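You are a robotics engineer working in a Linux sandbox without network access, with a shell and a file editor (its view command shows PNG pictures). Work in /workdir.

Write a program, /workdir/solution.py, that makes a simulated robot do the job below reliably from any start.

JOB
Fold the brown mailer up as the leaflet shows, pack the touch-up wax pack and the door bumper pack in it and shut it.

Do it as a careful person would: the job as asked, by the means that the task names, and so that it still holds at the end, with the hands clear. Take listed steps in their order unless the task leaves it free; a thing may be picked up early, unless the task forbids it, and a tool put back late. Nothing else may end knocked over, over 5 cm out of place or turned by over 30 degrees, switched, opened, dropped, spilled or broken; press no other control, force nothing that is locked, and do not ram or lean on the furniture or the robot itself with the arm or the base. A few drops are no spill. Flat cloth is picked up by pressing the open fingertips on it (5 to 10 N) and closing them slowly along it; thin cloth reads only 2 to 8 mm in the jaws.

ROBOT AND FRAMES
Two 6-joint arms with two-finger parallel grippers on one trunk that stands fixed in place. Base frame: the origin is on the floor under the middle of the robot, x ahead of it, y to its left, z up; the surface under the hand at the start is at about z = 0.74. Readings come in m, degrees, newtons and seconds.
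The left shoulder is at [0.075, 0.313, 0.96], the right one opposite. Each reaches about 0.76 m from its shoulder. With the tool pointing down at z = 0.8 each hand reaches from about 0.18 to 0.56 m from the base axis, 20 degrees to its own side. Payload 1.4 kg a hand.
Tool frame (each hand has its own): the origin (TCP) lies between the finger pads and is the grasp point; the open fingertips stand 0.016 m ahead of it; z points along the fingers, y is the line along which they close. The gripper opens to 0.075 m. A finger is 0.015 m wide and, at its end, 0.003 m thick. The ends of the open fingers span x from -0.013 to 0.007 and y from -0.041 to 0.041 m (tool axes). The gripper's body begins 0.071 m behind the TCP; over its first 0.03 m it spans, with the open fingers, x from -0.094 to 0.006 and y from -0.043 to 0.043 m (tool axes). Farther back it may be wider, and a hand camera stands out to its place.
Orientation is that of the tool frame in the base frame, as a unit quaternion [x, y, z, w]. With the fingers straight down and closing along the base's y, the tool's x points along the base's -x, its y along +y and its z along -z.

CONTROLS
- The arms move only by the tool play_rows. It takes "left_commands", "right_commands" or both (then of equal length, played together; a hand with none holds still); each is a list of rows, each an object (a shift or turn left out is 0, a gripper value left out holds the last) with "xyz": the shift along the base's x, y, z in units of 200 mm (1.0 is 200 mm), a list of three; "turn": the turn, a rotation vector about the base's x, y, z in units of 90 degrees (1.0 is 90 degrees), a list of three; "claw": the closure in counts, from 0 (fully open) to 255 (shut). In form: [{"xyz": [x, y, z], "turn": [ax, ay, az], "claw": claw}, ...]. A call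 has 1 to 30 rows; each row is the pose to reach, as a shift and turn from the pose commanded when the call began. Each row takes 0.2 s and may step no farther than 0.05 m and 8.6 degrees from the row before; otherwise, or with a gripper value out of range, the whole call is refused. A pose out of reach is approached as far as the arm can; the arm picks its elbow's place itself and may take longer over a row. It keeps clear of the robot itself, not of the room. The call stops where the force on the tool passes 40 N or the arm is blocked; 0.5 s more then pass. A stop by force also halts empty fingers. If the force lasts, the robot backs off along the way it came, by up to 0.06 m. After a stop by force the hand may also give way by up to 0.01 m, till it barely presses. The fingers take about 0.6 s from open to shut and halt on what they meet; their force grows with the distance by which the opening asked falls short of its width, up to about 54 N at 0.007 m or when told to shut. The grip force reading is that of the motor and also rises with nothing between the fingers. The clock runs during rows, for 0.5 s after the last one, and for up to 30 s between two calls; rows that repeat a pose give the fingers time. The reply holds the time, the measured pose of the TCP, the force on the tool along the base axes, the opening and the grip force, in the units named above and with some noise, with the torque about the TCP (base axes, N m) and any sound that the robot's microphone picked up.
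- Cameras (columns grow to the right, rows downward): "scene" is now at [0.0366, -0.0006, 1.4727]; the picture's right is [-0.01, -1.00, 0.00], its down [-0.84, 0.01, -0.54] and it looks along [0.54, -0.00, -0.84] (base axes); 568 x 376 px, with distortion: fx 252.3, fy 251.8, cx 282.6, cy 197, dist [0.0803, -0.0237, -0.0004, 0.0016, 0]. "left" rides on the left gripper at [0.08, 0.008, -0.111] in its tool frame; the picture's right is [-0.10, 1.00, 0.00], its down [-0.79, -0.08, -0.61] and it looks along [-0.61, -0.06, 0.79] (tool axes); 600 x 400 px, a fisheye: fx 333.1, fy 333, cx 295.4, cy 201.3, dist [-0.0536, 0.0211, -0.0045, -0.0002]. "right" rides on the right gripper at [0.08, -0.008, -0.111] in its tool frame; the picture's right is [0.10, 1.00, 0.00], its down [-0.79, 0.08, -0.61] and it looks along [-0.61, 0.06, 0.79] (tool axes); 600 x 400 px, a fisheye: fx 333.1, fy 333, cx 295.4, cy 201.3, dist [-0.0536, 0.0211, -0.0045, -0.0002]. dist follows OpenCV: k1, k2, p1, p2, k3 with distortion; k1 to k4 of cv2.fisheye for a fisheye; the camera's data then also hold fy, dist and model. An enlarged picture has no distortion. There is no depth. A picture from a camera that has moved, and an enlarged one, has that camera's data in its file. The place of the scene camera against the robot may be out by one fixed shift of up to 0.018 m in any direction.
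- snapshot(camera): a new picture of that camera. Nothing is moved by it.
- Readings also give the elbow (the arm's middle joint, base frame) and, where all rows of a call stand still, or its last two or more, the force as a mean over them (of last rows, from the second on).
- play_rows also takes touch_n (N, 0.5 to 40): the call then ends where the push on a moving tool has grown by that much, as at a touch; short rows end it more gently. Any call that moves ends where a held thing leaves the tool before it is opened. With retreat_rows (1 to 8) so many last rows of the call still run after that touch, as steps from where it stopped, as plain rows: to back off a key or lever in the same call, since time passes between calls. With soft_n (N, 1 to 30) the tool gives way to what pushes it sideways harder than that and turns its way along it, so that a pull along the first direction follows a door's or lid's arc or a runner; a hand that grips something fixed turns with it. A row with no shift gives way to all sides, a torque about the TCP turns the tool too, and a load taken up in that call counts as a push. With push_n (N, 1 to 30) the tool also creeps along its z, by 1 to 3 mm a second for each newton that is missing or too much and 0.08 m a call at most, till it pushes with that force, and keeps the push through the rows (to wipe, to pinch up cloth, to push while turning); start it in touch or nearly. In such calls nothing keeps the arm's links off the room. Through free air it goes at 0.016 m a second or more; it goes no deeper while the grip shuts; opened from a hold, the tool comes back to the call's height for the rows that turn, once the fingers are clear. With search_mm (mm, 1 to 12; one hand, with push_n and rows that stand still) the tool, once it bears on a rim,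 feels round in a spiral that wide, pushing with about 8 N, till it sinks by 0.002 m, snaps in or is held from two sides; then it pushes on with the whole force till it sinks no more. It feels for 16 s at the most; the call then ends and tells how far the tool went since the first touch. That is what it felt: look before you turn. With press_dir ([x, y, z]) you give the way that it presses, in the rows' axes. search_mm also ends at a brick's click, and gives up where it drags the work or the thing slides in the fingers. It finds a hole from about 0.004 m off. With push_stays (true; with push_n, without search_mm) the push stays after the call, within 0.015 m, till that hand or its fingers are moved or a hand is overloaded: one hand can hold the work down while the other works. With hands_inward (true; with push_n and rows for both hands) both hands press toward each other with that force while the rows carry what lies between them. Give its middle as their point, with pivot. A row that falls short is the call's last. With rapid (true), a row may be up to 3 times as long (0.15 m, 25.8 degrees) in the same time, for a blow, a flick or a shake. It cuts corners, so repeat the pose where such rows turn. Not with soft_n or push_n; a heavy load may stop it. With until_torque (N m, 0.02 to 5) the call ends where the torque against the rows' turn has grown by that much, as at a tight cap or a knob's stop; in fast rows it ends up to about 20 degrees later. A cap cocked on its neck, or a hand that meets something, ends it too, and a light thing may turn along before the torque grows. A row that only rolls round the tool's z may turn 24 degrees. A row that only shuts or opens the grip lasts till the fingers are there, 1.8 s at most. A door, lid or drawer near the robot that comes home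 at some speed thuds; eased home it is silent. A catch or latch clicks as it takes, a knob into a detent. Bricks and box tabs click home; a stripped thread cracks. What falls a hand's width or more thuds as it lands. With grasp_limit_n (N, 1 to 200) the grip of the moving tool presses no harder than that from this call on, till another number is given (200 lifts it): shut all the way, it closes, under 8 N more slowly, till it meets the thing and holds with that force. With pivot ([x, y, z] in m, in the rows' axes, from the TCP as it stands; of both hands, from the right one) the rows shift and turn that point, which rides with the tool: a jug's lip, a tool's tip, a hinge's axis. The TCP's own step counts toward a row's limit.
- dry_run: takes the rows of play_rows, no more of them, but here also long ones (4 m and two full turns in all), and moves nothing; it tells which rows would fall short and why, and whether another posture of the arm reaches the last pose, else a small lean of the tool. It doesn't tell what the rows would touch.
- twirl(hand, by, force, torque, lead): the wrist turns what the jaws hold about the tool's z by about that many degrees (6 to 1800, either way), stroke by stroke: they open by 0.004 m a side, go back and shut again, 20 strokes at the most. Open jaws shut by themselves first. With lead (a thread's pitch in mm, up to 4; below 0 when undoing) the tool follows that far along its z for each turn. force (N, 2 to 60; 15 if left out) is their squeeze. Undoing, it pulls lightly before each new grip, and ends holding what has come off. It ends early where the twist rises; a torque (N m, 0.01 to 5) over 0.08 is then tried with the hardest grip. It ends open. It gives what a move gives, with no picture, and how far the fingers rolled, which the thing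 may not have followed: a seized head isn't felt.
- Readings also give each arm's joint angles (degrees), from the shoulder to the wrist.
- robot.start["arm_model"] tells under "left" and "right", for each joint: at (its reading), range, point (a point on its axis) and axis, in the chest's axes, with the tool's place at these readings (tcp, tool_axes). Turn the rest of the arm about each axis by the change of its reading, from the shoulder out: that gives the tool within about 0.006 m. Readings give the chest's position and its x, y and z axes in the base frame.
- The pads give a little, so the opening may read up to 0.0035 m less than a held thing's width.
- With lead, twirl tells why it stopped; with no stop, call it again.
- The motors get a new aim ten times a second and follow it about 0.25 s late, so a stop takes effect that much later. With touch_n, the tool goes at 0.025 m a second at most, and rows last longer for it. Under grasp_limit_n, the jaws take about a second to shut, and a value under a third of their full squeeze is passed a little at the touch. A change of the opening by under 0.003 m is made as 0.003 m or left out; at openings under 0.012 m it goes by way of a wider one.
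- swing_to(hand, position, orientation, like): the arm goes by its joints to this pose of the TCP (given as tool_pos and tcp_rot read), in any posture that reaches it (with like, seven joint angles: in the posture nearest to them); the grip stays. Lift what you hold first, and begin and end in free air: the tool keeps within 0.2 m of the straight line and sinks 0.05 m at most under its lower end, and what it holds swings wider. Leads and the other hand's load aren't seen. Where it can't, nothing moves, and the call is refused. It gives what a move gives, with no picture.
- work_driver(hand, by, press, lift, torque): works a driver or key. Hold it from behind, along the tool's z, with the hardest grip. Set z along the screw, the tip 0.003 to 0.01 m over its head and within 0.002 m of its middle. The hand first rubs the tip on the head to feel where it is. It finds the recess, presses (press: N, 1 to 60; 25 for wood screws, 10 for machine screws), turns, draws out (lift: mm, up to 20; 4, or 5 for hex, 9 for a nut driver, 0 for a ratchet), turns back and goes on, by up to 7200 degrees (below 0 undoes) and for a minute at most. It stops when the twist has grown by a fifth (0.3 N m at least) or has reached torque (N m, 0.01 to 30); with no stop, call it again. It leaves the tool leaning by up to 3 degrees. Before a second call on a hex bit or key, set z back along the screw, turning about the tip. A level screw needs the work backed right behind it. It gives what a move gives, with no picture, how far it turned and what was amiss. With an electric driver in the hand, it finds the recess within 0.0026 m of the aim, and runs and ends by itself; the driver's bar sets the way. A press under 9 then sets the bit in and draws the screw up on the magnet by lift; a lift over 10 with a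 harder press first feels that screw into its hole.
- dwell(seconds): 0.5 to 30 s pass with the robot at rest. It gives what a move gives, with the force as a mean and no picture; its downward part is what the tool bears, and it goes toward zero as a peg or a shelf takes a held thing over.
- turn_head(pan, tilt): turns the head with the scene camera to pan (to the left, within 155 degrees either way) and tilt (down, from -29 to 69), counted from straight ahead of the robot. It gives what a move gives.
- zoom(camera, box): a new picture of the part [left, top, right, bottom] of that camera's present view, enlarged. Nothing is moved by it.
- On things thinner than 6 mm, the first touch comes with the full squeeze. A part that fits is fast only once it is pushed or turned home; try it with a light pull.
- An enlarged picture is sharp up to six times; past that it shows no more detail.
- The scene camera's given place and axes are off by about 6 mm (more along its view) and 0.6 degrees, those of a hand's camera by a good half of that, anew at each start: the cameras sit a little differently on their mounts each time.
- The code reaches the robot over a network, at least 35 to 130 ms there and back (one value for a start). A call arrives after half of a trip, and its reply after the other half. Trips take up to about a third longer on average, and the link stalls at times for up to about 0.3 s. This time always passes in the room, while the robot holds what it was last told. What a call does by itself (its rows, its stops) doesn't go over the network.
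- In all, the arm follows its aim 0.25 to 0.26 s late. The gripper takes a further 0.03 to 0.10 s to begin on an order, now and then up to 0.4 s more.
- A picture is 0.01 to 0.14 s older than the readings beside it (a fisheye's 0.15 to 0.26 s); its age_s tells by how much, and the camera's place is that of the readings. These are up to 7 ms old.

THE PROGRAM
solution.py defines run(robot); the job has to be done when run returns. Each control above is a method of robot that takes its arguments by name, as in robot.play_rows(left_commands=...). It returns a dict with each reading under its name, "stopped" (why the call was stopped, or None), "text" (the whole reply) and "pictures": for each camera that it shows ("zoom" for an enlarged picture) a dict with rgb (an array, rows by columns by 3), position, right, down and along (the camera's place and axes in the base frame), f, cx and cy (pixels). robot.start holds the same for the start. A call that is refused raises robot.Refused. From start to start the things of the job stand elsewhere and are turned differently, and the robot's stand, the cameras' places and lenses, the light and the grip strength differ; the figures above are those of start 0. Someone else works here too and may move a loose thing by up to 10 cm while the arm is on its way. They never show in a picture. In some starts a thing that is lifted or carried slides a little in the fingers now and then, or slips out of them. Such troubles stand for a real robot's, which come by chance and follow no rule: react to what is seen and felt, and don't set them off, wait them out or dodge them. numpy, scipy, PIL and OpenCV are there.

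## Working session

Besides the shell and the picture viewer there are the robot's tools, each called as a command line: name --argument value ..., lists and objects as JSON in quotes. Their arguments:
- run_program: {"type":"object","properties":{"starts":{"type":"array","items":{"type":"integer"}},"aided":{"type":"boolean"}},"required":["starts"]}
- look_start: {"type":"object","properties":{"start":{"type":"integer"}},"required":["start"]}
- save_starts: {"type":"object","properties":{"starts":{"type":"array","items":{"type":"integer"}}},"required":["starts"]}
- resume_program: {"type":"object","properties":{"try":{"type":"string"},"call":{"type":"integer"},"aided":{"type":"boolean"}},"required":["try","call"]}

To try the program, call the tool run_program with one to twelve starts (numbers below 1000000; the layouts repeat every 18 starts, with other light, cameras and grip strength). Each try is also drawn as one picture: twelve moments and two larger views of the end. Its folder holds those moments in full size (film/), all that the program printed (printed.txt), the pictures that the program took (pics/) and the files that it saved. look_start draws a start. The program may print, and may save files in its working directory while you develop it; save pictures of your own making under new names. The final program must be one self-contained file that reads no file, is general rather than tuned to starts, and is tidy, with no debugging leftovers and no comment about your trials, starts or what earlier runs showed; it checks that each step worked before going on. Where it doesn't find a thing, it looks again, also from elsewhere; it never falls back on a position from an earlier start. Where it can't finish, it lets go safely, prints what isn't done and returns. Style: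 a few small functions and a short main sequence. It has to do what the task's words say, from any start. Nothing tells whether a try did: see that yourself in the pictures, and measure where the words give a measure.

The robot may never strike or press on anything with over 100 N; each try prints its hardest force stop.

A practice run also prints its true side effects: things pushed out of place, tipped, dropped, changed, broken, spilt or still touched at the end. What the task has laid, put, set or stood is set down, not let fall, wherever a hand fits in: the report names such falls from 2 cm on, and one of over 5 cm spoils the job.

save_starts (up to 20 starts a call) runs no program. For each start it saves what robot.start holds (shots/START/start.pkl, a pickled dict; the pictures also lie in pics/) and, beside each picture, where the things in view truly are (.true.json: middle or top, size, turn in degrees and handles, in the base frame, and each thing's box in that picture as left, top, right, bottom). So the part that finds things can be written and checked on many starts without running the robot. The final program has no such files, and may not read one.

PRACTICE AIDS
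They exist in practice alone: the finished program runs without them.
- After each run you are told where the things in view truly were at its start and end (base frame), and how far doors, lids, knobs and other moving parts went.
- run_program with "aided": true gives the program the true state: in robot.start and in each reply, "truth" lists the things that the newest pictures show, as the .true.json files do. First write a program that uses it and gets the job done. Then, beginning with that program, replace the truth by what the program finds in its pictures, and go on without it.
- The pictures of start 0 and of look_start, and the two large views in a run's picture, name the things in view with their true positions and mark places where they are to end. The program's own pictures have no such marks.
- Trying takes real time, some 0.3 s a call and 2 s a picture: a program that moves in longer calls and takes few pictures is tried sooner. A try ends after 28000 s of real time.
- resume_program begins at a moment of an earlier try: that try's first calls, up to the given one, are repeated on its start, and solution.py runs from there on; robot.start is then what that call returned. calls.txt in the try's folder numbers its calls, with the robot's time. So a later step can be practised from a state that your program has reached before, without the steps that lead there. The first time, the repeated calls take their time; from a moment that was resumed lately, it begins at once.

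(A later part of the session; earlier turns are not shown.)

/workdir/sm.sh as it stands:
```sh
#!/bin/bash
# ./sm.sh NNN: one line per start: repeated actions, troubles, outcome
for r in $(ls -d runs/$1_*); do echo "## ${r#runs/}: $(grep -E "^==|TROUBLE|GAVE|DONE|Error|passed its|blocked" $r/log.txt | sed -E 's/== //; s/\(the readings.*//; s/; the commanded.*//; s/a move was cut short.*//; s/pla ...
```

```bash
cd /workdir; W=520 ./sm.sh 127; cat runs/127_start68/log.txt | cut -c1-250; awk '/_stow_pack_t/{p=1} p' runs/127_start59/log.txt | cut -c1-200 | head -40
```

```text
## 127_start57: 053_clear_t 071_slide 077_lift 102_bend 122_slide 128_crack 143_slide 148_bend 171_carry 178_fold_ears_r 210_fold_ears_l 242_raise_r 266_roll_r 297_raise_l 321_roll_l 344_carry 351_stow_t TROUBLE stow: the touch-up wax pack is not in the fingers 370_stow_t 388_stow_d 407_fold_wing_l 427_fold_wing_r 447_carry 454_fold_tuck 467_shut DONE 
## 127_start59: 056_clear_d 072_slide 078_slide 083_lift 109_bend 129_slide 135_crack 150_slide 155_bend 177_carry 184_fold_ears_r 216_fold_ears_l 248_raise_r 272_roll_r 303_raise_l 327_roll_l 353_carry 360_stow_t 378_stow_t TROUBLE stow: the touch-up wax pack is not to be seen 399_stow_t TROUBLE stow: the touch-up wax pack is not to be seen 420_stow_t TROUBLE stow: the touch-up wax pack is not to be seen 441_stow_t TROUBLE stow: the touch-up wax pack is not to be seen GAVE UP the touch-up wax pack is not in the box 
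## 127_start60: 055_clear_t 075_slide 081_lift 106_bend 125_slide 131_slide 136_crack 151_slide 156_bend 182_carry 189_fold_ears_r 221_fold_ears_l 253_raise_r 277_roll_r 300_raise_l 325_roll_l 344_carry 351_stow_t 369_stow_d TROUBLE stow: the door bumper pack is not in the fingers 385_stow_d 404_fold_wing_l 424_fold_wing_r 444_carry 451_fold_tuck 464_shut DONE 
## 127_start61: 056_clear_d 072_slide 078_slide 083_lift 108_bend 128_slide 133_crack 148_slide 153_bend 176_fold_ears_r 208_fold_ears_l 240_raise_r 264_roll_r 287_raise_l 311_roll_l 334_carry 341_stow_t 359_stow_d 378_fold_wing_l 398_fold_wing_r 418_carry 425_fold_tuck 438_shut DONE 
## 127_start63: 056_clear_d 072_slide 077_lift 101_bend 121_slide 127_slide 132_crack 147_slide 152_bend 174_carry 181_fold_ears_r 213_fold_ears_l 245_raise_r 269_roll_r 295_raise_l 319_roll_l 338_carry 345_stow_t 363_stow_d 382_fold_wing_l 402_fold_wing_r 422_carry 429_fold_tuck 442_shut DONE 
## 127_start64: 056_clear_d TROUBLE clear: the door bumper pack is not in the fingers 071_clear_d 087_slide 093_slide 098_lift 123_bend 143_slide 149_crack 164_slide 169_bend 192_fold_ears_r 224_fold_ears_l 256_raise_r 280_roll_r 303_raise_l 327_roll_l 349_carry 356_stow_t 374_stow_d 393_fold_wing_l 413_fold_wing_r 433_carry 440_fold_tuck 453_shut DONE 
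## 127_start66: 057_slide 064_lift 089_bend 109_slide 114_crack 129_slide 134_bend 156_slide 161_bend 184_carry 191_fold_ears_r 225_fold_ears_l 259_raise_r 285_roll_r 303  29 (right hand):  44 N  313_roll_r 336_raise_l 360_roll_l 381_carry 388_stow_t 406_stow_d 426_fold_wing_l 447_fold_wing_r 467_carry 474_fold_tuck 487_shut DONE 
## 127_start68: GAVE UP the flat mailer is not to be made out 
## 127_start69: 053_clear_t 071_slide 077_slide 082_lift 108_bend 128_slide 133_crack 148_slide 153_bend 175_carry 182_fold_ears_r 214_fold_ears_l 246_raise_r 270_roll_r 297_raise_l 321_roll_l 344_carry 351_stow_t 369_stow_d 388_fold_wing_l 408_fold_wing_r 428_carry 435_fold_tuck 448_shut DONE 
## 127_start71: 056_slide 062_lift 087_bend 107_slide 112_crack 127_slide 132_bend 154_carry 161_fold_ears_r 193_fold_ears_l 225_raise_r 249_roll_r 279_raise_l 303_roll_l 329_carry 336_stow_t 354_stow_d 373_fold_wing_l 393_fold_wing_r 413_carry 420_fold_tuck 433_shut DONE 
## 127_start72: 056_slide 062_slide 067_lift 093_bend 113_slide 119_crack 134_slide 139_bend 163_fold_ears_r 195_fold_ears_l 227_raise_r 252_roll_r 282_raise_l 306_roll_l 321  30 (left hand):  53 N  328_carry 335_roll_l 357_carry 364_stow_t 382_stow_d 401_fold_wing_l 421_fold_wing_r 441_carry 448_fold_tuck 461_shut DONE 
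## 127_start73: 053_clear_t 071_slide 077_slide 082_lift 108_bend 128_slide 134_crack 149_slide 154_bend 177_carry 184_fold_ears_r 216_fold_ears_l 248_raise_r 272_roll_r 301_raise_l 325_roll_l 348_carry 355_stow_t 373_stow_d 392_fold_wing_l 412_fold_wing_r 432_carry 439_fold_tuck 452_shut DONE 
53 SV 388 112 71  ag -0.17
103 SV 396 104 70  ag -0.18
153 SV 392 111 70  ag -0.18
GAVE UP the flat mailer is not to be made out
== 360_stow_pack_t
  pack_in touch-up wax pack 434.8 439.7 749.0 72 4.9
  pack_in touch-up wax pack 433.9 439.1 749.0 72 4.1
363 look_closely:1246 l tip 44.7 443.0 84.4 err 0.2 1.0 0.4 rot 0.2 -0.1 -0.1 F -7 -3 0 w 75.1 g0
  pack_in touch-up wax pack 438.8 437.0 749.0 72 3.4
365 pick_pack:1262 l tip 49.3 440.6 9.2 err -0.1 0.7 0.2 rot 0.4 0.1 -0.2 F 0 1 2 w 75.1 g0
366 pick_pack:1265 l tip 47.4 440.4 0.4 err -2.0 0.5 4.4 rot 0.6 0.2 0.0 F -2 1 8 w 75.1 g0
367 pick_pack:1266 l tip 48.0 439.7 5.5 err -1.4 -0.2 -0.9 rot 0.3 0.6 0.0 F -1 1 -2 w 75.1 g0
368 pick_pack:1267 l tip 48.7 439.9 6.2 err -0.7 -0.0 -0.2 rot 0.4 0.5 0.0 F 1 1 0 w 44.0 g13
369 carry_pack:1272 l tip 46.7 438.9 17.0 err -2.7 -1.0 -5.4 rot 0.1 0.9 0.0 F 1 2 -4 w 44.0 g13
370 carry_pack:1272 l tip -7.4 260.3 27.6 err -2.4 0.3 -2.4 rot -0.2 0.5 0.1 F 5 -3 -4 w 44.0 g12
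371 carry_pack:1272 l tip -7.0 8.2 97.7 err -2.0 0.2 -2.3 rot 0.0 0.4 -0.2 F -5 8 -2 w 44.0 g12
372 put_in_box:1300 l tip 13.5 8.2 13.1 err -2.5 0.2 1.3 rot 0.1 0.4 -0.0 F -0 -1 4 w 44.0 g12
373 release_pack:1278 l tip 15.2 8.0 12.9 err -0.8 -0.0 1.1 rot -0.2 0.2 0.1 F -1 1 1 w 53.2 g0
374 put_in_box:1302 l tip -3.4 9.4 97.3 err -0.4 1.4 -2.7 rot 0.3 0.5 -0.1 F 0 3 -2 w 53.2 g0
375 put_in_box:1303 l tip -9.8 199.9 150.1 err 0.2 -0.1 0.1 rot 0.0 0.1 -0.1 F 3 -4 1 w 53.2 g0
377 SV 388 -3 -0 d(-1 -1 +0.3) F=91. B=89. lfe=86/90 rfe=96/90 lbe=86/90 rbe=84/90 lo=90. lt=80/92 li=100/87 ro=90. rt=80/84 ri=100/96 rw=12. ag 0.24
  pack_in touch-up wax pack 
== 378_stow_pack_t
  pack_in touch-up wax pack 
  pack_in touch-up wax pack 
381 find_pack:1208 l tip -89.3 331.2 178.6 err -0.3 -1.1 -1.4 rot -0.4 0.1 -0.1 F 1 2 3 w 75.1 g0
  pack_in touch-up wax pack 
383 find_pack:1208 l tip 9.2 431.9 179.9 err -1.3 -0.9 -0.1 rot -0.2 0.2 0.2 F -9 -4 -3 w 75.1 g0
  pack_in touch-up wax pack 
385 find_pack:1208 l tip 80.0 299.9 179.9 err -1.0 -3.2 -0.1 rot -0.5 -0.2 -0.3 F -12 1 -4 w 75.1 g0
  pack_in touch-up wax pack 
387 park:655 l tip -119.4 420.6 210.7 err 0.1 -1.6 0.7 rot 0.0 -0.3 0.3 F 4 1 0 w 75.1 g0
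388 find_pack:1208 r tip -86.9 -327.4 178.9 err -0.8 0.2 -1.1 rot 0.1 0.1 -0.1 F -3 -0 2 w 75.1 g0
  pack_in touch-up wax pack 
390 find_pack:1208 r tip 12.4 -428.3 179.3 err -1.9 -1.0 -0.7 rot -0.3 0.2 0.0 F -7 3 -3 w 75.1 g0
  pack_in touch-up wax pack 
392 find_pack:1208 r tip 82.7 -296.4 180.6 err -1.1 0.5 0.6 rot -0.0 0.0 -0.1 F -9 0 -3 w 75.1 g0
  pack_in touch-up wax pack 
394 park:655 r tip -116.8 -418.9 210.2 err -1.2 -1.1 0.2 rot -0.6 0.0 -0.4 F 3 -1 1 w 75.1 g0
TROUBLE stow_pack: the touch-up wax pack is not to be seen
395 park:655 r tip -117.3 -418.9 209.6 err -1.6 -1.1 -0.4 rot -0.6 0.2 -0.2 F 0 1 1 w 75.1 g0
396 park:655 l tip -122.7 420.7 209.5 err -3.2 -1.5 -0.5 rot -0.3 0.3 0.0 F -2 -3 -2 w 75.1 g0
398 SV 388 -3 -0 d(-1 -1 +0.4) F=91. B=89. lfe=86/90 rfe=96/90 lbe=86/90 rbe=84/90 lo=90. lt=80/92 li=100/87 ro=90. rt=80/84 ri=100/96 rw=11. ag 0.24
  pack_in touch-up wax pack 
```

```bash
cd /workdir; ls; wc -l src/*.py; cat mk.sh; cat src/d_calib.py
```

```text
__pycache__
chk.py
cl.sh
core.py
d1.py
d2.py
d3.py
d4.py
e.py
fake.py
fitj.py
forces.py
l.sh
lib.py
log.txt
mk.sh
old
ov.py
pics
pl.sh
rl.sh
runs
shots
sm.sh
solution.py
src
start0
sv.py
t.py
t1.py
t10.py
t2.py
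t3.py
t4.py
t5.py
t6.py
t7.py
t8.py
t9.py
t_a.py
t_b.py
t_c.py
t_cal.py
t_cal2.py
t_cal3.py
t_cal4.py
t_d.py
t_e.py
t_f.py
t_g.py
t_h.py
t_i.py
t_j.py
t_k.py
t_l.py
t_m.py
t_n.py
t_p.py
t_q.py
t_r.py
t_s.py
t_u.py
tmp
tools.py
v.py
vis.py
x.py
x_whole.py
xc.py
  161 src/a_model.py
  153 src/b_sight.py
  210 src/c_arm.py
  286 src/d_calib.py
   70 src/dev.py
  149 src/e_steps.py
  197 src/f_fold.py
  171 src/g_pack.py
  108 src/h_shut.py
  136 src/i_main.py
 1641 total
#!/bin/bash
# ./mk.sh [checkpoint files or NNN_K:CALL]
cd /workdir; cat src/[a-i]_*.py > core.py
{ cat core.py src/dev.py xc.py x.py; echo "CHECKPOINTS=["
for a in "$@"; do f=$a; if [[ $a == *:* ]]; then r=${a%%:*}; f=$(ls runs/${r%%_*}_start${r##*_}/ck_$(printf %03d ${a##*:})_*.pkl | head -1); fi; echo "'$(base64 -w0 $f)',"; done; echo "]"; } > solution.py
python3 -m py_compile solution.py


# ---------------------------------------------------------------- finding the mailer, and the hands against it

TABLE_CORNER, TABLE_CELL = np.array([60.0, -640.0]), 2.0
FINGER = np.array([(6.5, 23.5, -52), (6.5, 12, -25), (6.5, 5.7, -8), (6.5, 3.8, 6), (6, 2.3, 15), (6, -0.25, 15),
                   (-5.3, -0.25, 15), (-12.4, -0.25, 8), (-26, -0.25, -11), (-38, -0.25, -31)])


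def scene_view(rig, points, margin=25):
    """An enlarged picture around the points, with the scene camera's known error taken out."""
    pixels = rig.overview.project(np.array(points, float))
    middle, size = (pixels.max(0) + pixels.min(0)) / 2, np.ptp(pixels, axis=0) + margin
    whole = np.array(rig.overview.colours.shape[1::-1])
    size = whole * min(1, max(size / whole))
    corner = np.clip(middle - size / 2, 0, whole - size)
    view = View(rig.call("zoom", camera="scene", box=[*map(int, corner), *map(int, corner + size)])["pictures"]["zoom"])
    view.camera = rig.overview.camera
    return view


def top_view(view, height=0):
    """The picture laid out on a level over the table: rows along x, columns along y."""
    cells = np.moveaxis(np.mgrid[:380, :640], 0, -1) * TABLE_CELL + TABLE_CORNER
    pixels = view.project(np.dstack([cells, np.full(cells.shape[:2], TABLE + height)]))
    return view.sample(pixels), view.shows(pixels)


def band_pass(image):
    return cv2.GaussianBlur(image, (0, 0), 1.2) - cv2.GaussianBlur(image, (0, 0), 5)


def rough_blanks(view):
    """How well and where a drawing of the blank, darker than the table and creased, matches the picture, either way round."""
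    colours, shown = top_view(view)
    warmth = cv2.blur(colours[..., 0] - colours[..., 2], (3, 3))
    brown = cv2.erode(np.uint8(shown & (warmth > 0.55 * np.median(warmth[shown]))), np.ones((9, 9)))
    image = cv2.copyMakeBorder(np.tanh(band_pass(colours.mean(-1)) / 0.02) * brown, *[160] * 4, cv2.BORDER_CONSTANT)
    guesses = []
    for yaw in range(-180, 180, 3):
        drawing = np.zeros((321, 321), np.float32)
        for panel in PANELS.values():
            corners = np.int32(16 * (160 + panel.outline @ spin(0, 0, yaw)[1::-1, :2].T / TABLE_CELL))
            cv2.fillPoly(drawing, [corners], -1, shift=4)
            cv2.polylines(drawing, [corners], True, -2, shift=4)
        _, score, _, cell = cv2.minMaxLoc(cv2.matchTemplate(image, band_pass(drawing), cv2.TM_CCORR))
        guesses.append((score, *TABLE_CORNER + TABLE_CELL * np.array(cell[::-1]), yaw))
    best = max(guesses)
    reverse = max(guess for guess in guesses if cos(guess[3] - best[3]) < -0.9)
    flat = {**dict.fromkeys(PANELS, 0), "left tabs": False, "right tabs": False}
    return [(score, {**flat, "x": x, "y": y, "yaw": yaw}) for score, x, y, yaw in (best, reverse)]


def shape_model(view, shape, names):
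    kinds = placed_marks(shape, view.camera.origin).kinds

    def model(values):
        return placed_marks({**shape, **dict(zip(names, values))}, view.camera.origin, kinds), view.camera
    return model, np.array([shape[name] for name in names], float)


def agreement(view, shape):
    """How much better than by chance the lines of a shape show in the picture, and how well they could."""
    middle, across, evidence, weight = card_evidence(view, placed_marks(shape, view.camera.origin), view.camera, 12)
    gaps = (middle[:, None] - middle) * 700 / view.picture["f"]
    crowd = (abs(np.einsum("ijk,ik->ij", gaps, across)) < 2.5) & (np.linalg.norm(gaps, axis=2) < 9) & (abs(across @ across.T) > 0.9)
    share = weight / (crowd @ weight + 1e-6)
    return share @ (nearest_peaks(evidence, 2.5)[1] - 0.5 * evidence.mean(1) - 0.3 * weight), share @ weight


def locked(shape, side):
    return shape[f"{side} tabs"]


def loose_creases(shape):
    """The creases that may have given a little, and by how much."""
    loose = {name: 2.5 for name in PANELS if 8 < shape[name] and not any(side in name and locked(shape, side) for side in SIDES)}
    loose.update({f"{side} lid wing": 2.5 for side in SIDES if 8 < shape[f"{side} lid wing"] < 80})
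    loose.update({name: 0.7 for name in ("front wall", "back wall") if all(locked(shape, side) for side in SIDES)})
    return {**loose, "lid": 1.5} if shape["back wall"] > 8 else loose


def nearest_shape(view, shape, slip, worked=()):
    """The shape fitted to the picture, for a mailer that may have slipped so far and had these creases worked."""
    spreads = {"x": slip, "y": slip, "yaw": slip / 3, **loose_creases(shape), **dict.fromkeys(worked, 5)}
    names, spread = [*spreads], np.array([*spreads.values()])
    model, expected = shape_model(view, shape, names)
    rough = search(view, model, expected, spread, int(np.clip(3.5 * slip * view.picture["f"] / 700, 30, 110)))
    model, _ = shape_model(view, {**shape, **dict(zip(names, rough))}, names)
    return {**shape, **dict(zip(names, refine(view, model, rough, spread, tolerances=(4, 3, 2, 2), expected=expected).values))}


def ear_angle(view, shape, name):
    """The angle at which an ear's top edge runs along the dashes of its cut flutes, if those show."""
    def ripple(angle):
        axes, origin = panel_frames({**shape, name: angle})[name]
        pixels = view.project(origin + edge @ axes[:, :2].T)
        lines = view.sample(pixels + np.arange(-2, 3)[:, None, None] * (1, 0.3))[..., 0]
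        return np.median(abs(gaussian_filter1d(lines, 0.8) - gaussian_filter1d(lines, 2.5)), axis=1).max()
    root, corner, end = PANELS[name].outline[[5, 4, 3]]
    edge, angles = np.vstack([np.linspace(root, corner, 28)[8:], np.linspace(corner, end, 28)[1:]]), np.arange(-2, 112, 2)
    ripples = gaussian_filter1d([*map(ripple, angles)], 0.8)
    best = angles[ripples.argmax()]
    return best if ripples.max() > 1.6 * ripples[abs(angles - best) > 12].max() else shape[name]


def bare_ears(shape):
    """The ears that stand upright and aren't covered by a side flap."""
    return [f"{side} {end} ear" for side in SIDES for end in ("front", "back")
            if shape[f"{end} wall"] > 50 and shape[f"{side} wall top"] + shape[f"{side} inner wall"] < 40]


def fit_shape(view, guesses, slip, worked=()):
    """The best shape near any of the guesses, with each worked crease tried through its whole swing."""
    def best_of(likeliest, *others):
        return max(likeliest, *others, likeliest, key=lambda shape: agreement(view, shape)[0] + 0.5 * (shape is likeliest))
    best = best_of(*(nearest_shape(view, guess, slip, worked) for guess in guesses))
    for name in [name for name in worked if name not in bare_ears(best)]:
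        angles = np.arange(-2, 93 if name == "lid" else 112, 2)
        scores = gaussian_filter1d([agreement(view, {**best, name: angle})[0] for angle in angles], 0.7)
        peaks = angles[(scores == maximum_filter1d(scores, 9)) & (scores >= scores.max() - 2) & (abs(angles - best[name]) > 4)]
        best = best_of(best, *(nearest_shape(view, {**best, name: angle}, 2, worked) for angle in peaks[:4]))
    return {**best, **{name: ear_angle(view, best, name) for name in bare_ears(best)}}


def park(rig, *arms):
    """Draws the arms aside, out of the scene camera's view of the mailer."""
    goals = {arm: Goal(np.array([270, arm.sign * 420, 950.0]), DOWN) for arm in arms or rig.arms}
    for pace in 30, 15:
        with suppress(Trouble):
            rig.move({arm: [goal] for arm, goal in goals.items()}, pace)
            break
    for arm, goal in goals.items():
        if arm.adrift or np.linalg.norm(arm.true_pose()[0] - goal.tip) > 15:
            rig.swing(arm, goal)


def shape_view(rig, shapes, margin):
    points = np.vstack([placed_marks(shape, rig.overview.camera.origin).points for shape in shapes])
    return scene_view(rig, points, margin)


def survey(rig, outcomes=({},), worked=(), slip=7):
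    """Parks the arms and fits the mailer's shape to a new picture, from the likely changes; if need be all around."""
    def clarity(view, shape):
        return np.divide(*agreement(view, shape))
    park(rig)
    guesses = [{**rig.shape, **outcome} for outcome in outcomes]
    view = shape_view(rig, guesses, 25 + slip)
    shape = fit_shape(view, guesses, slip, worked)
    if clarity(view, shape) < 0.12:
        view = shape_view(rig, guesses, 90)
        around = [{**guess, "x": guess["x"] + x, "y": guess["y"] + y, "yaw": guess["yaw"] + yaw} for guess in guesses[:2]
                  for x in range(-100, 101, 50) for y in range(-100, 101, 50) for yaw in (-15, 0, 15) if np.hypot(x, y) < 120]
        place = max((nearest_shape(view, guess, 16) for guess in around), key=lambda shape: agreement(view, shape)[0])
        guesses = [{**guess, **{name: place[name] for name in ("x", "y", "yaw")}} for guess in guesses]
        view = shape_view(rig, guesses, 30)
        shape = fit_shape(view, guesses, 5, worked)
        if clarity(view, shape) < 0.05:
            raise Trouble("the mailer's shape can't be made out")
    rig.shape = shape


def finger_marks():
    """The outline of the open fingers as the hand's camera sees it, in tool axes from the fingertips."""
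    rows = []
    for sign in 1, -1:
        outline = (FINGER + (0, OPEN / 2, -TIP)) * (1, sign, 1)
        for a, b in zip(outline, outline[1:]):
            rows += [(a + part * (b - a), (b - a) / 7, sign * unit(np.cross(a - (80, 0, -127), b - a)), EDGE)
                     for part in (0.2, 0.5, 0.8)]
    return Marks(*map(np.array, zip(*rows)))


def find_mount(arm, views):
    """Where a hand's camera truly sits, in tool axes from the fingertips, by the fingers in its pictures."""
    mean = View({**views[-1].picture, "rgb": np.mean([view.picture["rgb"] for view in views], 0)})
    told = Camera((mean.camera.origin - arm.read_tip) @ arm.read_axes, arm.read_axes.T @ mean.camera.axes)
    marks, spread = finger_marks(), np.repeat([3.5, 0.35], 3)

    def model(change):
        return marks, shifted(told, change, told.origin)
    rough = search(mean, model, np.zeros(6), spread, 40, finger_evidence)
    return model(refine(mean, model, rough, spread, finger_evidence, (3, 2, 2, 1.5)).values)[1]


def sighting(rig, arm, joints, view, mount, wide):
    """What a hand's picture tells: its pose error, how sure that is, and how the unknowns would explain it."""
    tip, axes, pivots, shafts = arm.chain(joints + arm.bend(joints))
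    camera = Camera(tip + axes @ mount.origin, axes @ mount.axes)
    marks = placed_marks(rig.shape, camera.origin, MARKS.kinds)
    pixels = view.project(marks.points, camera)
    view.mask_strangers(pixels[view.shows(pixels)])

    def model(change):
        return marks, shifted(camera, change, tip)
    change = np.zeros(6)
    for spread, reach in [((9, 3.2), 80), ((3, 1.2), 30)] if wide else []:
        change = search(view, model, change, np.repeat(spread, 3), reach)
    fit = refine(view, model, change, np.repeat([8, 4], 3), tolerances=(4, 3, 2, 2))
    sureness = np.linalg.inv(2 * np.linalg.inv(fit.information) + np.diag(np.repeat([0.4, 0.08], 3) ** 2))
    slopes, first = np.zeros((6, 21)), 3 + 9 * rig.arms.index(arm)
    slopes[:2, :2] = -np.eye(2)
    slopes[:, 2] = [*np.radians([tip[1] - rig.shape["y"], rig.shape["x"] - tip[0]]), 0, 0, 0, -1]
    slopes[:, first:first + 6] = np.hstack([np.radians(np.cross(shafts, tip - pivots)), shafts]).T
    slopes[3:, first + 6:first + 9] = axes
    return fit.values, sureness, slopes


def fit_hands(rig, shots, mounts):
    """Fits the mailer's place, the joints' offsets and the cameras' tilts to the pictures; the share that agree."""
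    prior = np.diag(1 / np.array([12, 12, 1.5] + 2 * [1.5, 2.5, 2.5, 3, 2, 3, 0.3, 0.3, 0.3]) ** 2)
    total = np.zeros(21)
    for wide in True, False, False:
        errors, sureness, slopes = map(np.array, zip(*(sighting(rig, *shot, mounts[shot[0]], wide) for shot in shots)))
        trust = np.ones(len(shots))
        for scale in 400, 200, 100, 50, 30, 30, 30:
            weighted = np.einsum("n,nij,nik->njk", trust, slopes, sureness)
            step = np.linalg.solve(prior + (weighted @ slopes).sum(0), np.einsum("njk,nk", weighted, errors) - prior @ total)
            misses = errors - slopes @ step
            trust = 1 / (1 + (np.einsum("ni,nij,nj->n", misses, sureness, misses) / scale) ** 2)
        total += step
        rig.shape.update({name: rig.shape[name] + change for name, change in zip(("x", "y", "yaw"), step)})
        for arm, change in zip(rig.arms, step[3:].reshape(2, 9)):
            arm.offsets = arm.offsets + change[:6]
            mounts[arm] = shifted(mounts[arm], np.r_[0, 0, 0, change[6:]], np.zeros(3))
    return trust


def take_shots(rig, arm):
    """Pictures of the blank from the postures in which the hand will work."""
    shots = []
    for x, y, height, lean, pitch, turn in ((380, 150, 110, 10, 0, 0), (430, 170, 80, 45, 0, 0), (340, 200, 90, 40, 0, 20),
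                                            (340, 90, 80, 20, 0, 30), (330, 20, 100, 0, 10, 30), (410, 0, 80, 25, 0, 0),
                                            (440, 80, 120, 45, 15, 10), (370, 110, 75, 0, 20, -10),
                                            (400, 130, 90, 0, 40, -90), (310, 50, 80, -15, 25, -90)):
        tip = np.array([x, arm.sign * y, TABLE + height])
        rig.move({arm: [Goal(tip, posture(arm, lean, pitch, turn), jaws=OPEN)]})
        shots.append((arm, arm.joints, View(rig.call("snapshot", camera=arm.side)["pictures"][arm.side])))
    return shots, find_mount(arm, [view for _, _, view in shots])


def fitted_camera(view, shape):
    """The place from which the scene camera would see a shape as the picture shows it."""
    def model(change):
        return marks, shifted(view.camera, change, np.array([shape["x"], shape["y"], TABLE]))
    marks, spread = placed_marks(shape, view.camera.origin), np.array([15, 15, 15, 0.8, 0.8, 1.5])
    return model(refine(view, model, search(view, model, np.zeros(6), spread, 60), spread).values)[1]


def find_blank(rig, tilt):
    """Finds the flat blank with the head at a tilt; returns the picture."""
    def merit(score, guess):
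        shape, refitted = nearest_shape(wide, guess, 6), copy(wide)
        refitted.camera = fitted_camera(wide, shape)
        return score / 100 + agreement(refitted, shape)[0]
    rig.call("turn_head", pan=0, tilt=tilt)
    rig.overview = View(rig.call("snapshot", camera="scene")["pictures"]["scene"])
    wide = scene_view(rig, [(x, y, TABLE) for x in (150, 740) for y in (-330, 330)], 0)
    _, guess = max(rough_blanks(wide), key=lambda match: merit(*match))
    view = shape_view(rig, [guess], 25)
    view.mask_strangers(view.project(placed_marks(guess, view.camera.origin).points))
    rig.shape = nearest_shape(view, guess, 6)
    return view


def calibrate(rig):
    """Finds the blank, and by it the errors of the arms and cameras; again if it was moved meanwhile."""
    park(rig)
    for tilt in 62, 66, 58:
        view, shots, mounts = find_blank(rig, tilt), [], {}
        for arm in rig.arms:
            arm.offsets = np.zeros(6)
            more, mounts[arm] = take_shots(rig, arm)
            shots += more
            park(rig, arm)
        trust = fit_hands(rig, shots, mounts)
        rig.overview.camera = fitted_camera(view, rig.shape)
        for arm in rig.arms:
            arm.goal, arm.mount = Goal(*arm.true_pose(arm.aim)), mounts[arm]
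        before = rig.shape
        with suppress(Trouble):
            survey(rig)
            if np.median(trust) > 0.5 and max(abs(rig.shape[name] - before[name]) for name in ("x", "y", "yaw")) < 3:
                return
    raise Trouble("the flat mailer is not to be made out")
```

```bash
cd /workdir; cat src/g_pack.py; cat src/i_main.py
```

```text
# ---------------------------------------------------------------- the packs

Pack = namedtuple("Pack", "name length width green")
Place = namedtuple("Place", "middle yaw misfit")
PACKS = Pack("touch-up wax pack", 110, 45, True), Pack("door bumper pack", 85, 52, False)
PACK_HEIGHT = 18.0


def fit_pack(pack, cells, eye, level):
    """The place at which a pack lying on that level best casts the outline of these cells."""
    ways = np.array([(cos(angle), sin(angle)) for angle in range(0, 360, 10)])
    extents, fits = (cells @ ways.T).max(0), []
    middle = np.array([*(cells.max(0) + cells.min(0)) / 2, TABLE + level + PACK_HEIGHT / 2])
    box = (np.mgrid[:2, :2, :2].reshape(3, 8).T - 0.5) * (pack.length, pack.width, PACK_HEIGHT)
    for yaw in range(0, 180, 2):
        rays = middle + box @ spin(0, 0, yaw).T - eye
        outline = (eye + rays * (middle[2] - eye[2]) / rays[:, 2:])[:, :2]
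        shift, misfit = np.linalg.lstsq(ways, extents - (outline @ ways.T).max(0), rcond=None)[:2]
        fits.append(Place(middle + (*shift, 0), yaw, np.sqrt(misfit[0] / len(ways))))
    return min(fits, key=lambda fit: fit.misfit)


def packs_in(view, pack, worst, level=0):
    """The places where a picture seems to show the pack, known by its colour and size; the likeliest first."""
    colours, shown = top_view(view, level + PACK_HEIGHT / 2)
    red, green, blue = np.moveaxis(colours, -1, 0)
    tinted = shown & (np.maximum(green, blue) - red > 0.2) & ((green > blue) == pack.green)
    count, blobs = cv2.connectedComponents(cv2.dilate(np.uint8(tinted), np.ones((5, 5))))
    patches = [np.argwhere(tinted & (blobs == blob)) * TABLE_CELL + TABLE_CORNER for blob in range(1, count)]
    fits = [fit_pack(pack, cells, view.camera.origin, level) for cells in patches if len(cells) > 60]
    return sorted((fit for fit in fits if fit.misfit < worst), key=lambda fit: fit.misfit)


def hand_view(rig, arm):
    view = View(rig.call("snapshot", camera=arm.side)["pictures"][arm.side])
    tip, axes = arm.true_pose()
    view.camera = Camera(tip + axes @ arm.mount.origin, axes @ arm.mount.axes)
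    return view


def find_pack(rig, pack):
    """Looks for a pack on either half of the table and closely at what may be it; then with the hands' cameras."""
    for sign in 1, -1:
        half = scene_view(rig, [(x, sign * y, TABLE) for x in (230, 700) for y in (-60, 540)], 0)
        for rough in packs_in(half, pack, 40)[:3]:
            for place in packs_in(scene_view(rig, [rough.middle + (0, y, 0) for y in (-130, 130)], 0), pack, 7):
                return place
    for arm in rig.arms:
        for x, y in (300, 330), (400, 430), (470, 300):
            rig.move({arm: [Goal(np.array([x, arm.sign * y, 920.0]), DOWN, jaws=OPEN)]})
            for place in packs_in(hand_view(rig, arm), pack, 15):
                return place
        park(rig, arm)
    raise Trouble(f"the {pack.name} is not to be seen")


def grasp_axes(arm, place):
    """Tool axes that close across a pack, tilted along and across it no more than the reach asks for; and the tilt along it."""
    def effort(tilt, cant, roll):
        return tilt + 2.2 * cant + 9 * (posture(arm, roll=roll)[:, 1] @ arm.goal.axes[:, 1] < 0)
    ways = product(range(0, 45, 5), (0, 6, 12), (-arm.sign * place.yaw, 180 - arm.sign * place.yaw))
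    for tilt, cant, roll in sorted(ways, key=lambda way: effort(*way)):
        along, across, _ = np.sign((place.middle - arm.pivots[1]) @ posture(arm, roll=roll))
        axes = posture(arm, roll=roll) @ spin(0, along * tilt, 0) @ spin(-across * cant, 0, 0)
        if arm.reaches(place.middle, axes):
            return axes, along * tilt
    raise Trouble("a pack lies out of reach")


def wind_to(arm, goal):
    """A route to a goal on which a wide turn of the wrist goes the way round that its stops allow."""
    halfway = (arm.aim + arm.solve(goal.tip, goal.axes, arm.home)) / 2
    return [Goal((arm.goal.tip + goal.tip) / 2, arm.chain(halfway)[1], jaws=goal.jaws), goal]


def nearer_arm(rig, place):
    return rig.left if place.middle[1] > rig.shape["y"] else rig.right


def holds(arm, pack):
    return arm.jaws == 0 and abs(arm.width - pack.width + 1) < 6


def look_closely(rig, arm, pack, place):
    """Brings the open hand over a pack till its camera shows the pack where it is expected; returns that place."""
    for _ in range(4):
        axes, _ = grasp_axes(arm, place)
        rig.move({arm: wind_to(arm, Goal(place.middle - 75 * axes[:, 2], axes, jaws=OPEN))})
        expected, place = place, next(iter(packs_in(hand_view(rig, arm), pack, 25)), None)
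        if not place or np.linalg.norm(place.middle - expected.middle) > 130:
            raise Trouble(f"the {pack.name} is no longer there")
        lined_up = grasp_axes(arm, place)[0][:, 1] @ axes[:, 1] > cos(18)
        if lined_up and place.misfit < 7 and np.linalg.norm(place.middle - expected.middle) < 25:
            return place
    raise Trouble(f"the {pack.name} can't be made out")


def pick_pack(rig, arm, pack, place):
    """Lowers the fingers on either side of a pack till they touch the table, and takes it from a little above."""
    place = look_closely(rig, arm, pack, place)
    axes, arm.tilt = grasp_axes(arm, place)
    cant = abs(axes[2, 1])
    middle = place.middle + cant * OPEN / 2 * UP
    rig.move({arm: [Goal(middle + 30 * UP, axes), Goal(middle, axes)]}, 8)
    if arm.true_pose()[0][2] > middle[2] + 6:
        raise Trouble(f"a finger came down on the {pack.name}")
    rig.move({arm: [Goal(middle - 13 * UP, axes, -3 * UP)]}, 6)
    rig.move({arm: [Goal(middle * (1, 1, 0) + (arm.true_pose()[0][2] + 6 - 22 * cant) * UP, axes)] * 3}, 8)
    rig.move({arm: [arm.goal._replace(jaws=0)] * 6}, grasp_limit_n=12)
    carry_pack(rig, arm, pack, [arm.goal._replace(tip=arm.goal.tip + 16 * UP)], 10)


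def carry_pack(rig, arm, pack, route, pace):
    rig.move({arm: route}, pace)
    if not holds(arm, pack):
        raise Trouble(f"the {pack.name} is not in the fingers")


def release_pack(rig, arm, pack):
    rig.move({arm: [arm.goal._replace(force=0 * UP, jaws=pack.width + 8)] * 4}, grasp_limit_n=200)


def lay_aside(rig, arm, pack):
    """Sets the pack in the hand down on a spot in easy reach and clear of the card."""
    def merit(spot):
        clearance = np.linalg.norm(card - spot, axis=1).min()
        return 100 * arm.reaches(spot, axes) + min(clearance, 90) - 0.2 * np.linalg.norm(spot[:2] - (400, arm.sign * 370))
    card, axes = placed_marks(rig.shape, rig.overview.camera.origin).points, DOWN @ spin(0, arm.tilt, 0)
    spot = max((np.array([x, arm.sign * y, TABLE]) for x in (380, 420, 460) for y in (370, 410, 450)), key=merit)
    carry_pack(rig, arm, pack, [Goal(spot + max(arm.goal.tip[2] - TABLE, 35) * UP, axes)], 15)
    rig.move({arm: [Goal(spot + 12 * UP, axes), Goal(spot + 4 * UP, axes, -2 * UP)]}, 6)
    release_pack(rig, arm, pack)
    draw_back(rig, arm)


def put_in_box(rig, arm, pack, level):
    """Lowers the pack between the lid and the front wall onto that level."""
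    def inside(u, v, height, pitch, press=0, jaws=None):
        return rig.goal((u, arm.sign * v, height), posture(arm, 0, pitch, 0, 90), -press * UP, jaws)
    carry_pack(rig, arm, pack, wind_to(arm, inside(-5, 260, 30, 16)), 20)
    carry_pack(rig, arm, pack, [inside(-5, 200, 100, 16), inside(-5, 8, 100, 16)], 20)
    rig.move({arm: [inside(3, 8, 62, 16), inside(12, 8, level + 28, 14), inside(16, 8, level + 13, 12), inside(16, 8, level + 9, 12, 2)]}, 6)
    release_pack(rig, arm, pack)
    rig.move({arm: [inside(11, 8, level + 35, 14), inside(-3, 8, 100, 16)]}, 8)
    rig.move({arm: [inside(-10, 200, 150, 16)]})


def clear_pack(rig, pack, place):
    arm = nearer_arm(rig, place)
    pick_pack(rig, arm, pack, place)
    lay_aside(rig, arm, pack)


def stow_pack(rig, pack, level):
    """Puts a pack in the box, or, if it lies too far off for an upright grasp, nearer by."""
    place = find_pack(rig, pack)
    arm = nearer_arm(rig, place)
    pick_pack(rig, arm, pack, place)
    if abs(arm.tilt) > 10:
        lay_aside(rig, arm, pack)
    else:
        put_in_box(rig, arm, pack, level)


def lies_in_box(rig, pack, level):
    for place in packs_in(shape_view(rig, [rig.shape], 0), pack, 9, level):
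        u, v, _ = (place.middle - on_table(rig.shape, 0 * UP)) @ spin(0, 0, rig.shape["yaw"])
        return abs(u - 13) < 16 and abs(v) < 24
    return False


# ---------------------------------------------------------------- the job

TRIES = 4
Stand = namedtuple("Stand", "x y yaw slack")
FOR_TIPPING = Stand(408, 0, -10, (10, 25, 4.5))
FOR_FRONT_WALL = Stand(413, 0, -4, (11, 25, 9))
FOR_EARS = Stand(402, 0, -3, (14, 25, 6))
FOR_SIDES = Stand(410, 0, -3, (14, 30, 5))
FOR_FLAPS = Stand(384, 0, 0, (12, 25, 6))
FOR_SHUTTING = Stand(363, 10, 13, (12, 20, 4.5))


def back_off(rig):
    """Lets go of whatever the hands hold or press, setting a pack down first; the higher hand makes way for the other."""
    for arm in sorted(rig.arms, key=lambda arm: -arm.true_pose()[0][2]):
        for _ in range(3):
            with suppress(Trouble):
                for pack in PACKS:
                    if holds(arm, pack):
                        draw_back(rig, arm)
                        lay_aside(rig, arm, pack)
                if arm.true_pose()[0][2] < TABLE + 200 or abs(arm.true_pose()[0][1]) < 300:
                    let_go(rig, arm, opening=OPEN)
                break
        else:
            rig.call("play_rows", **{f"{arm.side}_commands": [{"claw": 0}]})
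        if arm.true_pose()[0][2] > TABLE + 75:
            with suppress(Trouble):
                park(rig, arm)


def attempt(rig, action, *arguments):
    """Runs an action, which may use the shape as it likes, and backs off if it fails."""
    before = dict(rig.shape)
    try:
        return action(rig, *arguments)
    except Trouble as trouble:
        print(f"{action.__name__}: {trouble}")
        back_off(rig)
    finally:
        rig.shape = before


def bring_to(rig, stand):
    """Moves the mailer till it is near the x, y and yaw at which the next step is in reach."""
    target = dict(zip(("x", "y", "yaw"), stand))
    for _ in range(2 * TRIES):
        misses = np.array([target[name] - rig.shape[name] for name in target])
        if (abs(misses) < stand.slack).all():
            return
        attempt(rig, carry_box if rig.shape["front wall"] > 60 else slide, target)
        ways = [dict(zip(target, stand[:3] - short * misses)) for short in (0.1, 0.4, 1)]
        survey(rig, ways, slip=12)
    raise Trouble("the mailer won't be moved into reach")


def fold(rig, action, arms, stand, creases, failures=()):
    """Repeats an action till its creases are seen bent far enough. Each crease has its least and its usual angle."""
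    for tries in range(TRIES + 1):
        if all(rig.shape[name] >= least for name, (least, _) in creases.items()):
            return
        if tries < TRIES:
            bring_to(rig, stand)
            certain = attempt(rig, action, *arms)
            if certain:
                survey(rig, [certain])
            else:
                worked = {name: usual for name, (least, usual) in creases.items() if not 0 < least <= rig.shape[name]}
                survey(rig, [worked, *failures, {}], [name for name in worked if name in PANELS])
    raise Trouble(f"folding the {[*creases][0]} did not work")


def clear_table(rig):
    """Moves the packs that lie where the side flaps will be."""
    for pack in PACKS:
        for _ in range(TRIES):
            place = find_pack(rig, pack)
            if abs(place.middle[1]) - (pack.length * abs(sin(place.yaw)) + pack.width * abs(cos(place.yaw))) / 2 > 265:
                break
            attempt(rig, clear_pack, pack, place)
            survey(rig)


def fold_box(rig):
    lying = placed_marks(rig.shape, rig.overview.camera.origin).points[:, 0]
    near = Stand(np.clip(max(min(lying.max() - 270, 350), lying.min() + 65), 295, 362), 0, 0, (12, 25, 5))
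    fold(rig, lift_lid, (), near, {"back wall": (22, 37), "right lid wing": (-9, 30)}, [{"right lid wing": 20}])
    fold(rig, bend_back_wall, (), near, {"back wall": (62, 79), "right lid wing": (-9, 30)})
    fold(rig, crack_front_wall, (), FOR_TIPPING, {"front wall": (17, 25), "back wall": (0, 75), "right lid wing": (-9, 13)})
    fold(rig, bend_front_wall, (), FOR_FRONT_WALL, {"front wall": (68, 83)})
    ears = {arm: {f"{arm.side} {end} ear": (LEAST_EAR, 87) for end in ("front", "back")} for arm in rig.arms}
    for arm in rig.right, rig.left:
        fold(rig, fold_ears, [arm], FOR_EARS, ears[arm])
    for arm in rig.right, rig.left:
        outer, top, inner = side_panels(arm)
        fold(rig, fold_ears, [arm], FOR_EARS, ears[arm])
        fold(rig, raise_side, [arm], FOR_SIDES, {outer: (32, 46), top: (-9, 8)}, [{top: 20}])
        unlatched = [{outer: a, top: b, inner: c, "front wall": 84, "back wall": 84} for a, b, c in ((90, 70, 109), (54, 48, 64), (51, 45, 5))]
        fold(rig, roll_side, [arm], FOR_SIDES, {f"{arm.side} tabs": (True, False)}, unlatched)


def fill_box(rig):
    for layer, pack in enumerate(PACKS):
        level = CARD + layer * PACK_HEIGHT
        for _ in range(TRIES + 1):
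            bring_to(rig, FOR_FLAPS)
            attempt(rig, stow_pack, pack, level)
            survey(rig)
            if lies_in_box(rig, pack, level):
                break
        else:
            raise Trouble(f"the {pack.name} is not in the box")


def shut_box(rig):
    for arm in rig.arms:
        fold(rig, fold_wing, [arm], FOR_FLAPS, {f"{arm.side} lid wing": (85, 90)})
    fold(rig, fold_tuck, (), FOR_SHUTTING, {"tuck flap": (30, 46), "lid": (-20, 2)}, [{"tuck flap": 10, "lid": 30}])
    ajar = [{"lid": lid, "tuck flap": tuck} for lid, tuck in ((70, 103), (50, 64), (35, 64), (20, 64))]
    fold(rig, shut_lid, (), FOR_SHUTTING, {"lid": (85, 90), "tuck flap": (0, 88)}, ajar)


def run(robot):
    rig = Rig(robot)
    try:
        calibrate(rig)
        clear_table(rig)
        fold_box(rig)
        fill_box(rig)
        shut_box(rig)
        print("The mailer is folded, packed and shut.")
    except Trouble as trouble:
        print(f"The job is not done: {trouble}.")
        back_off(rig)
```

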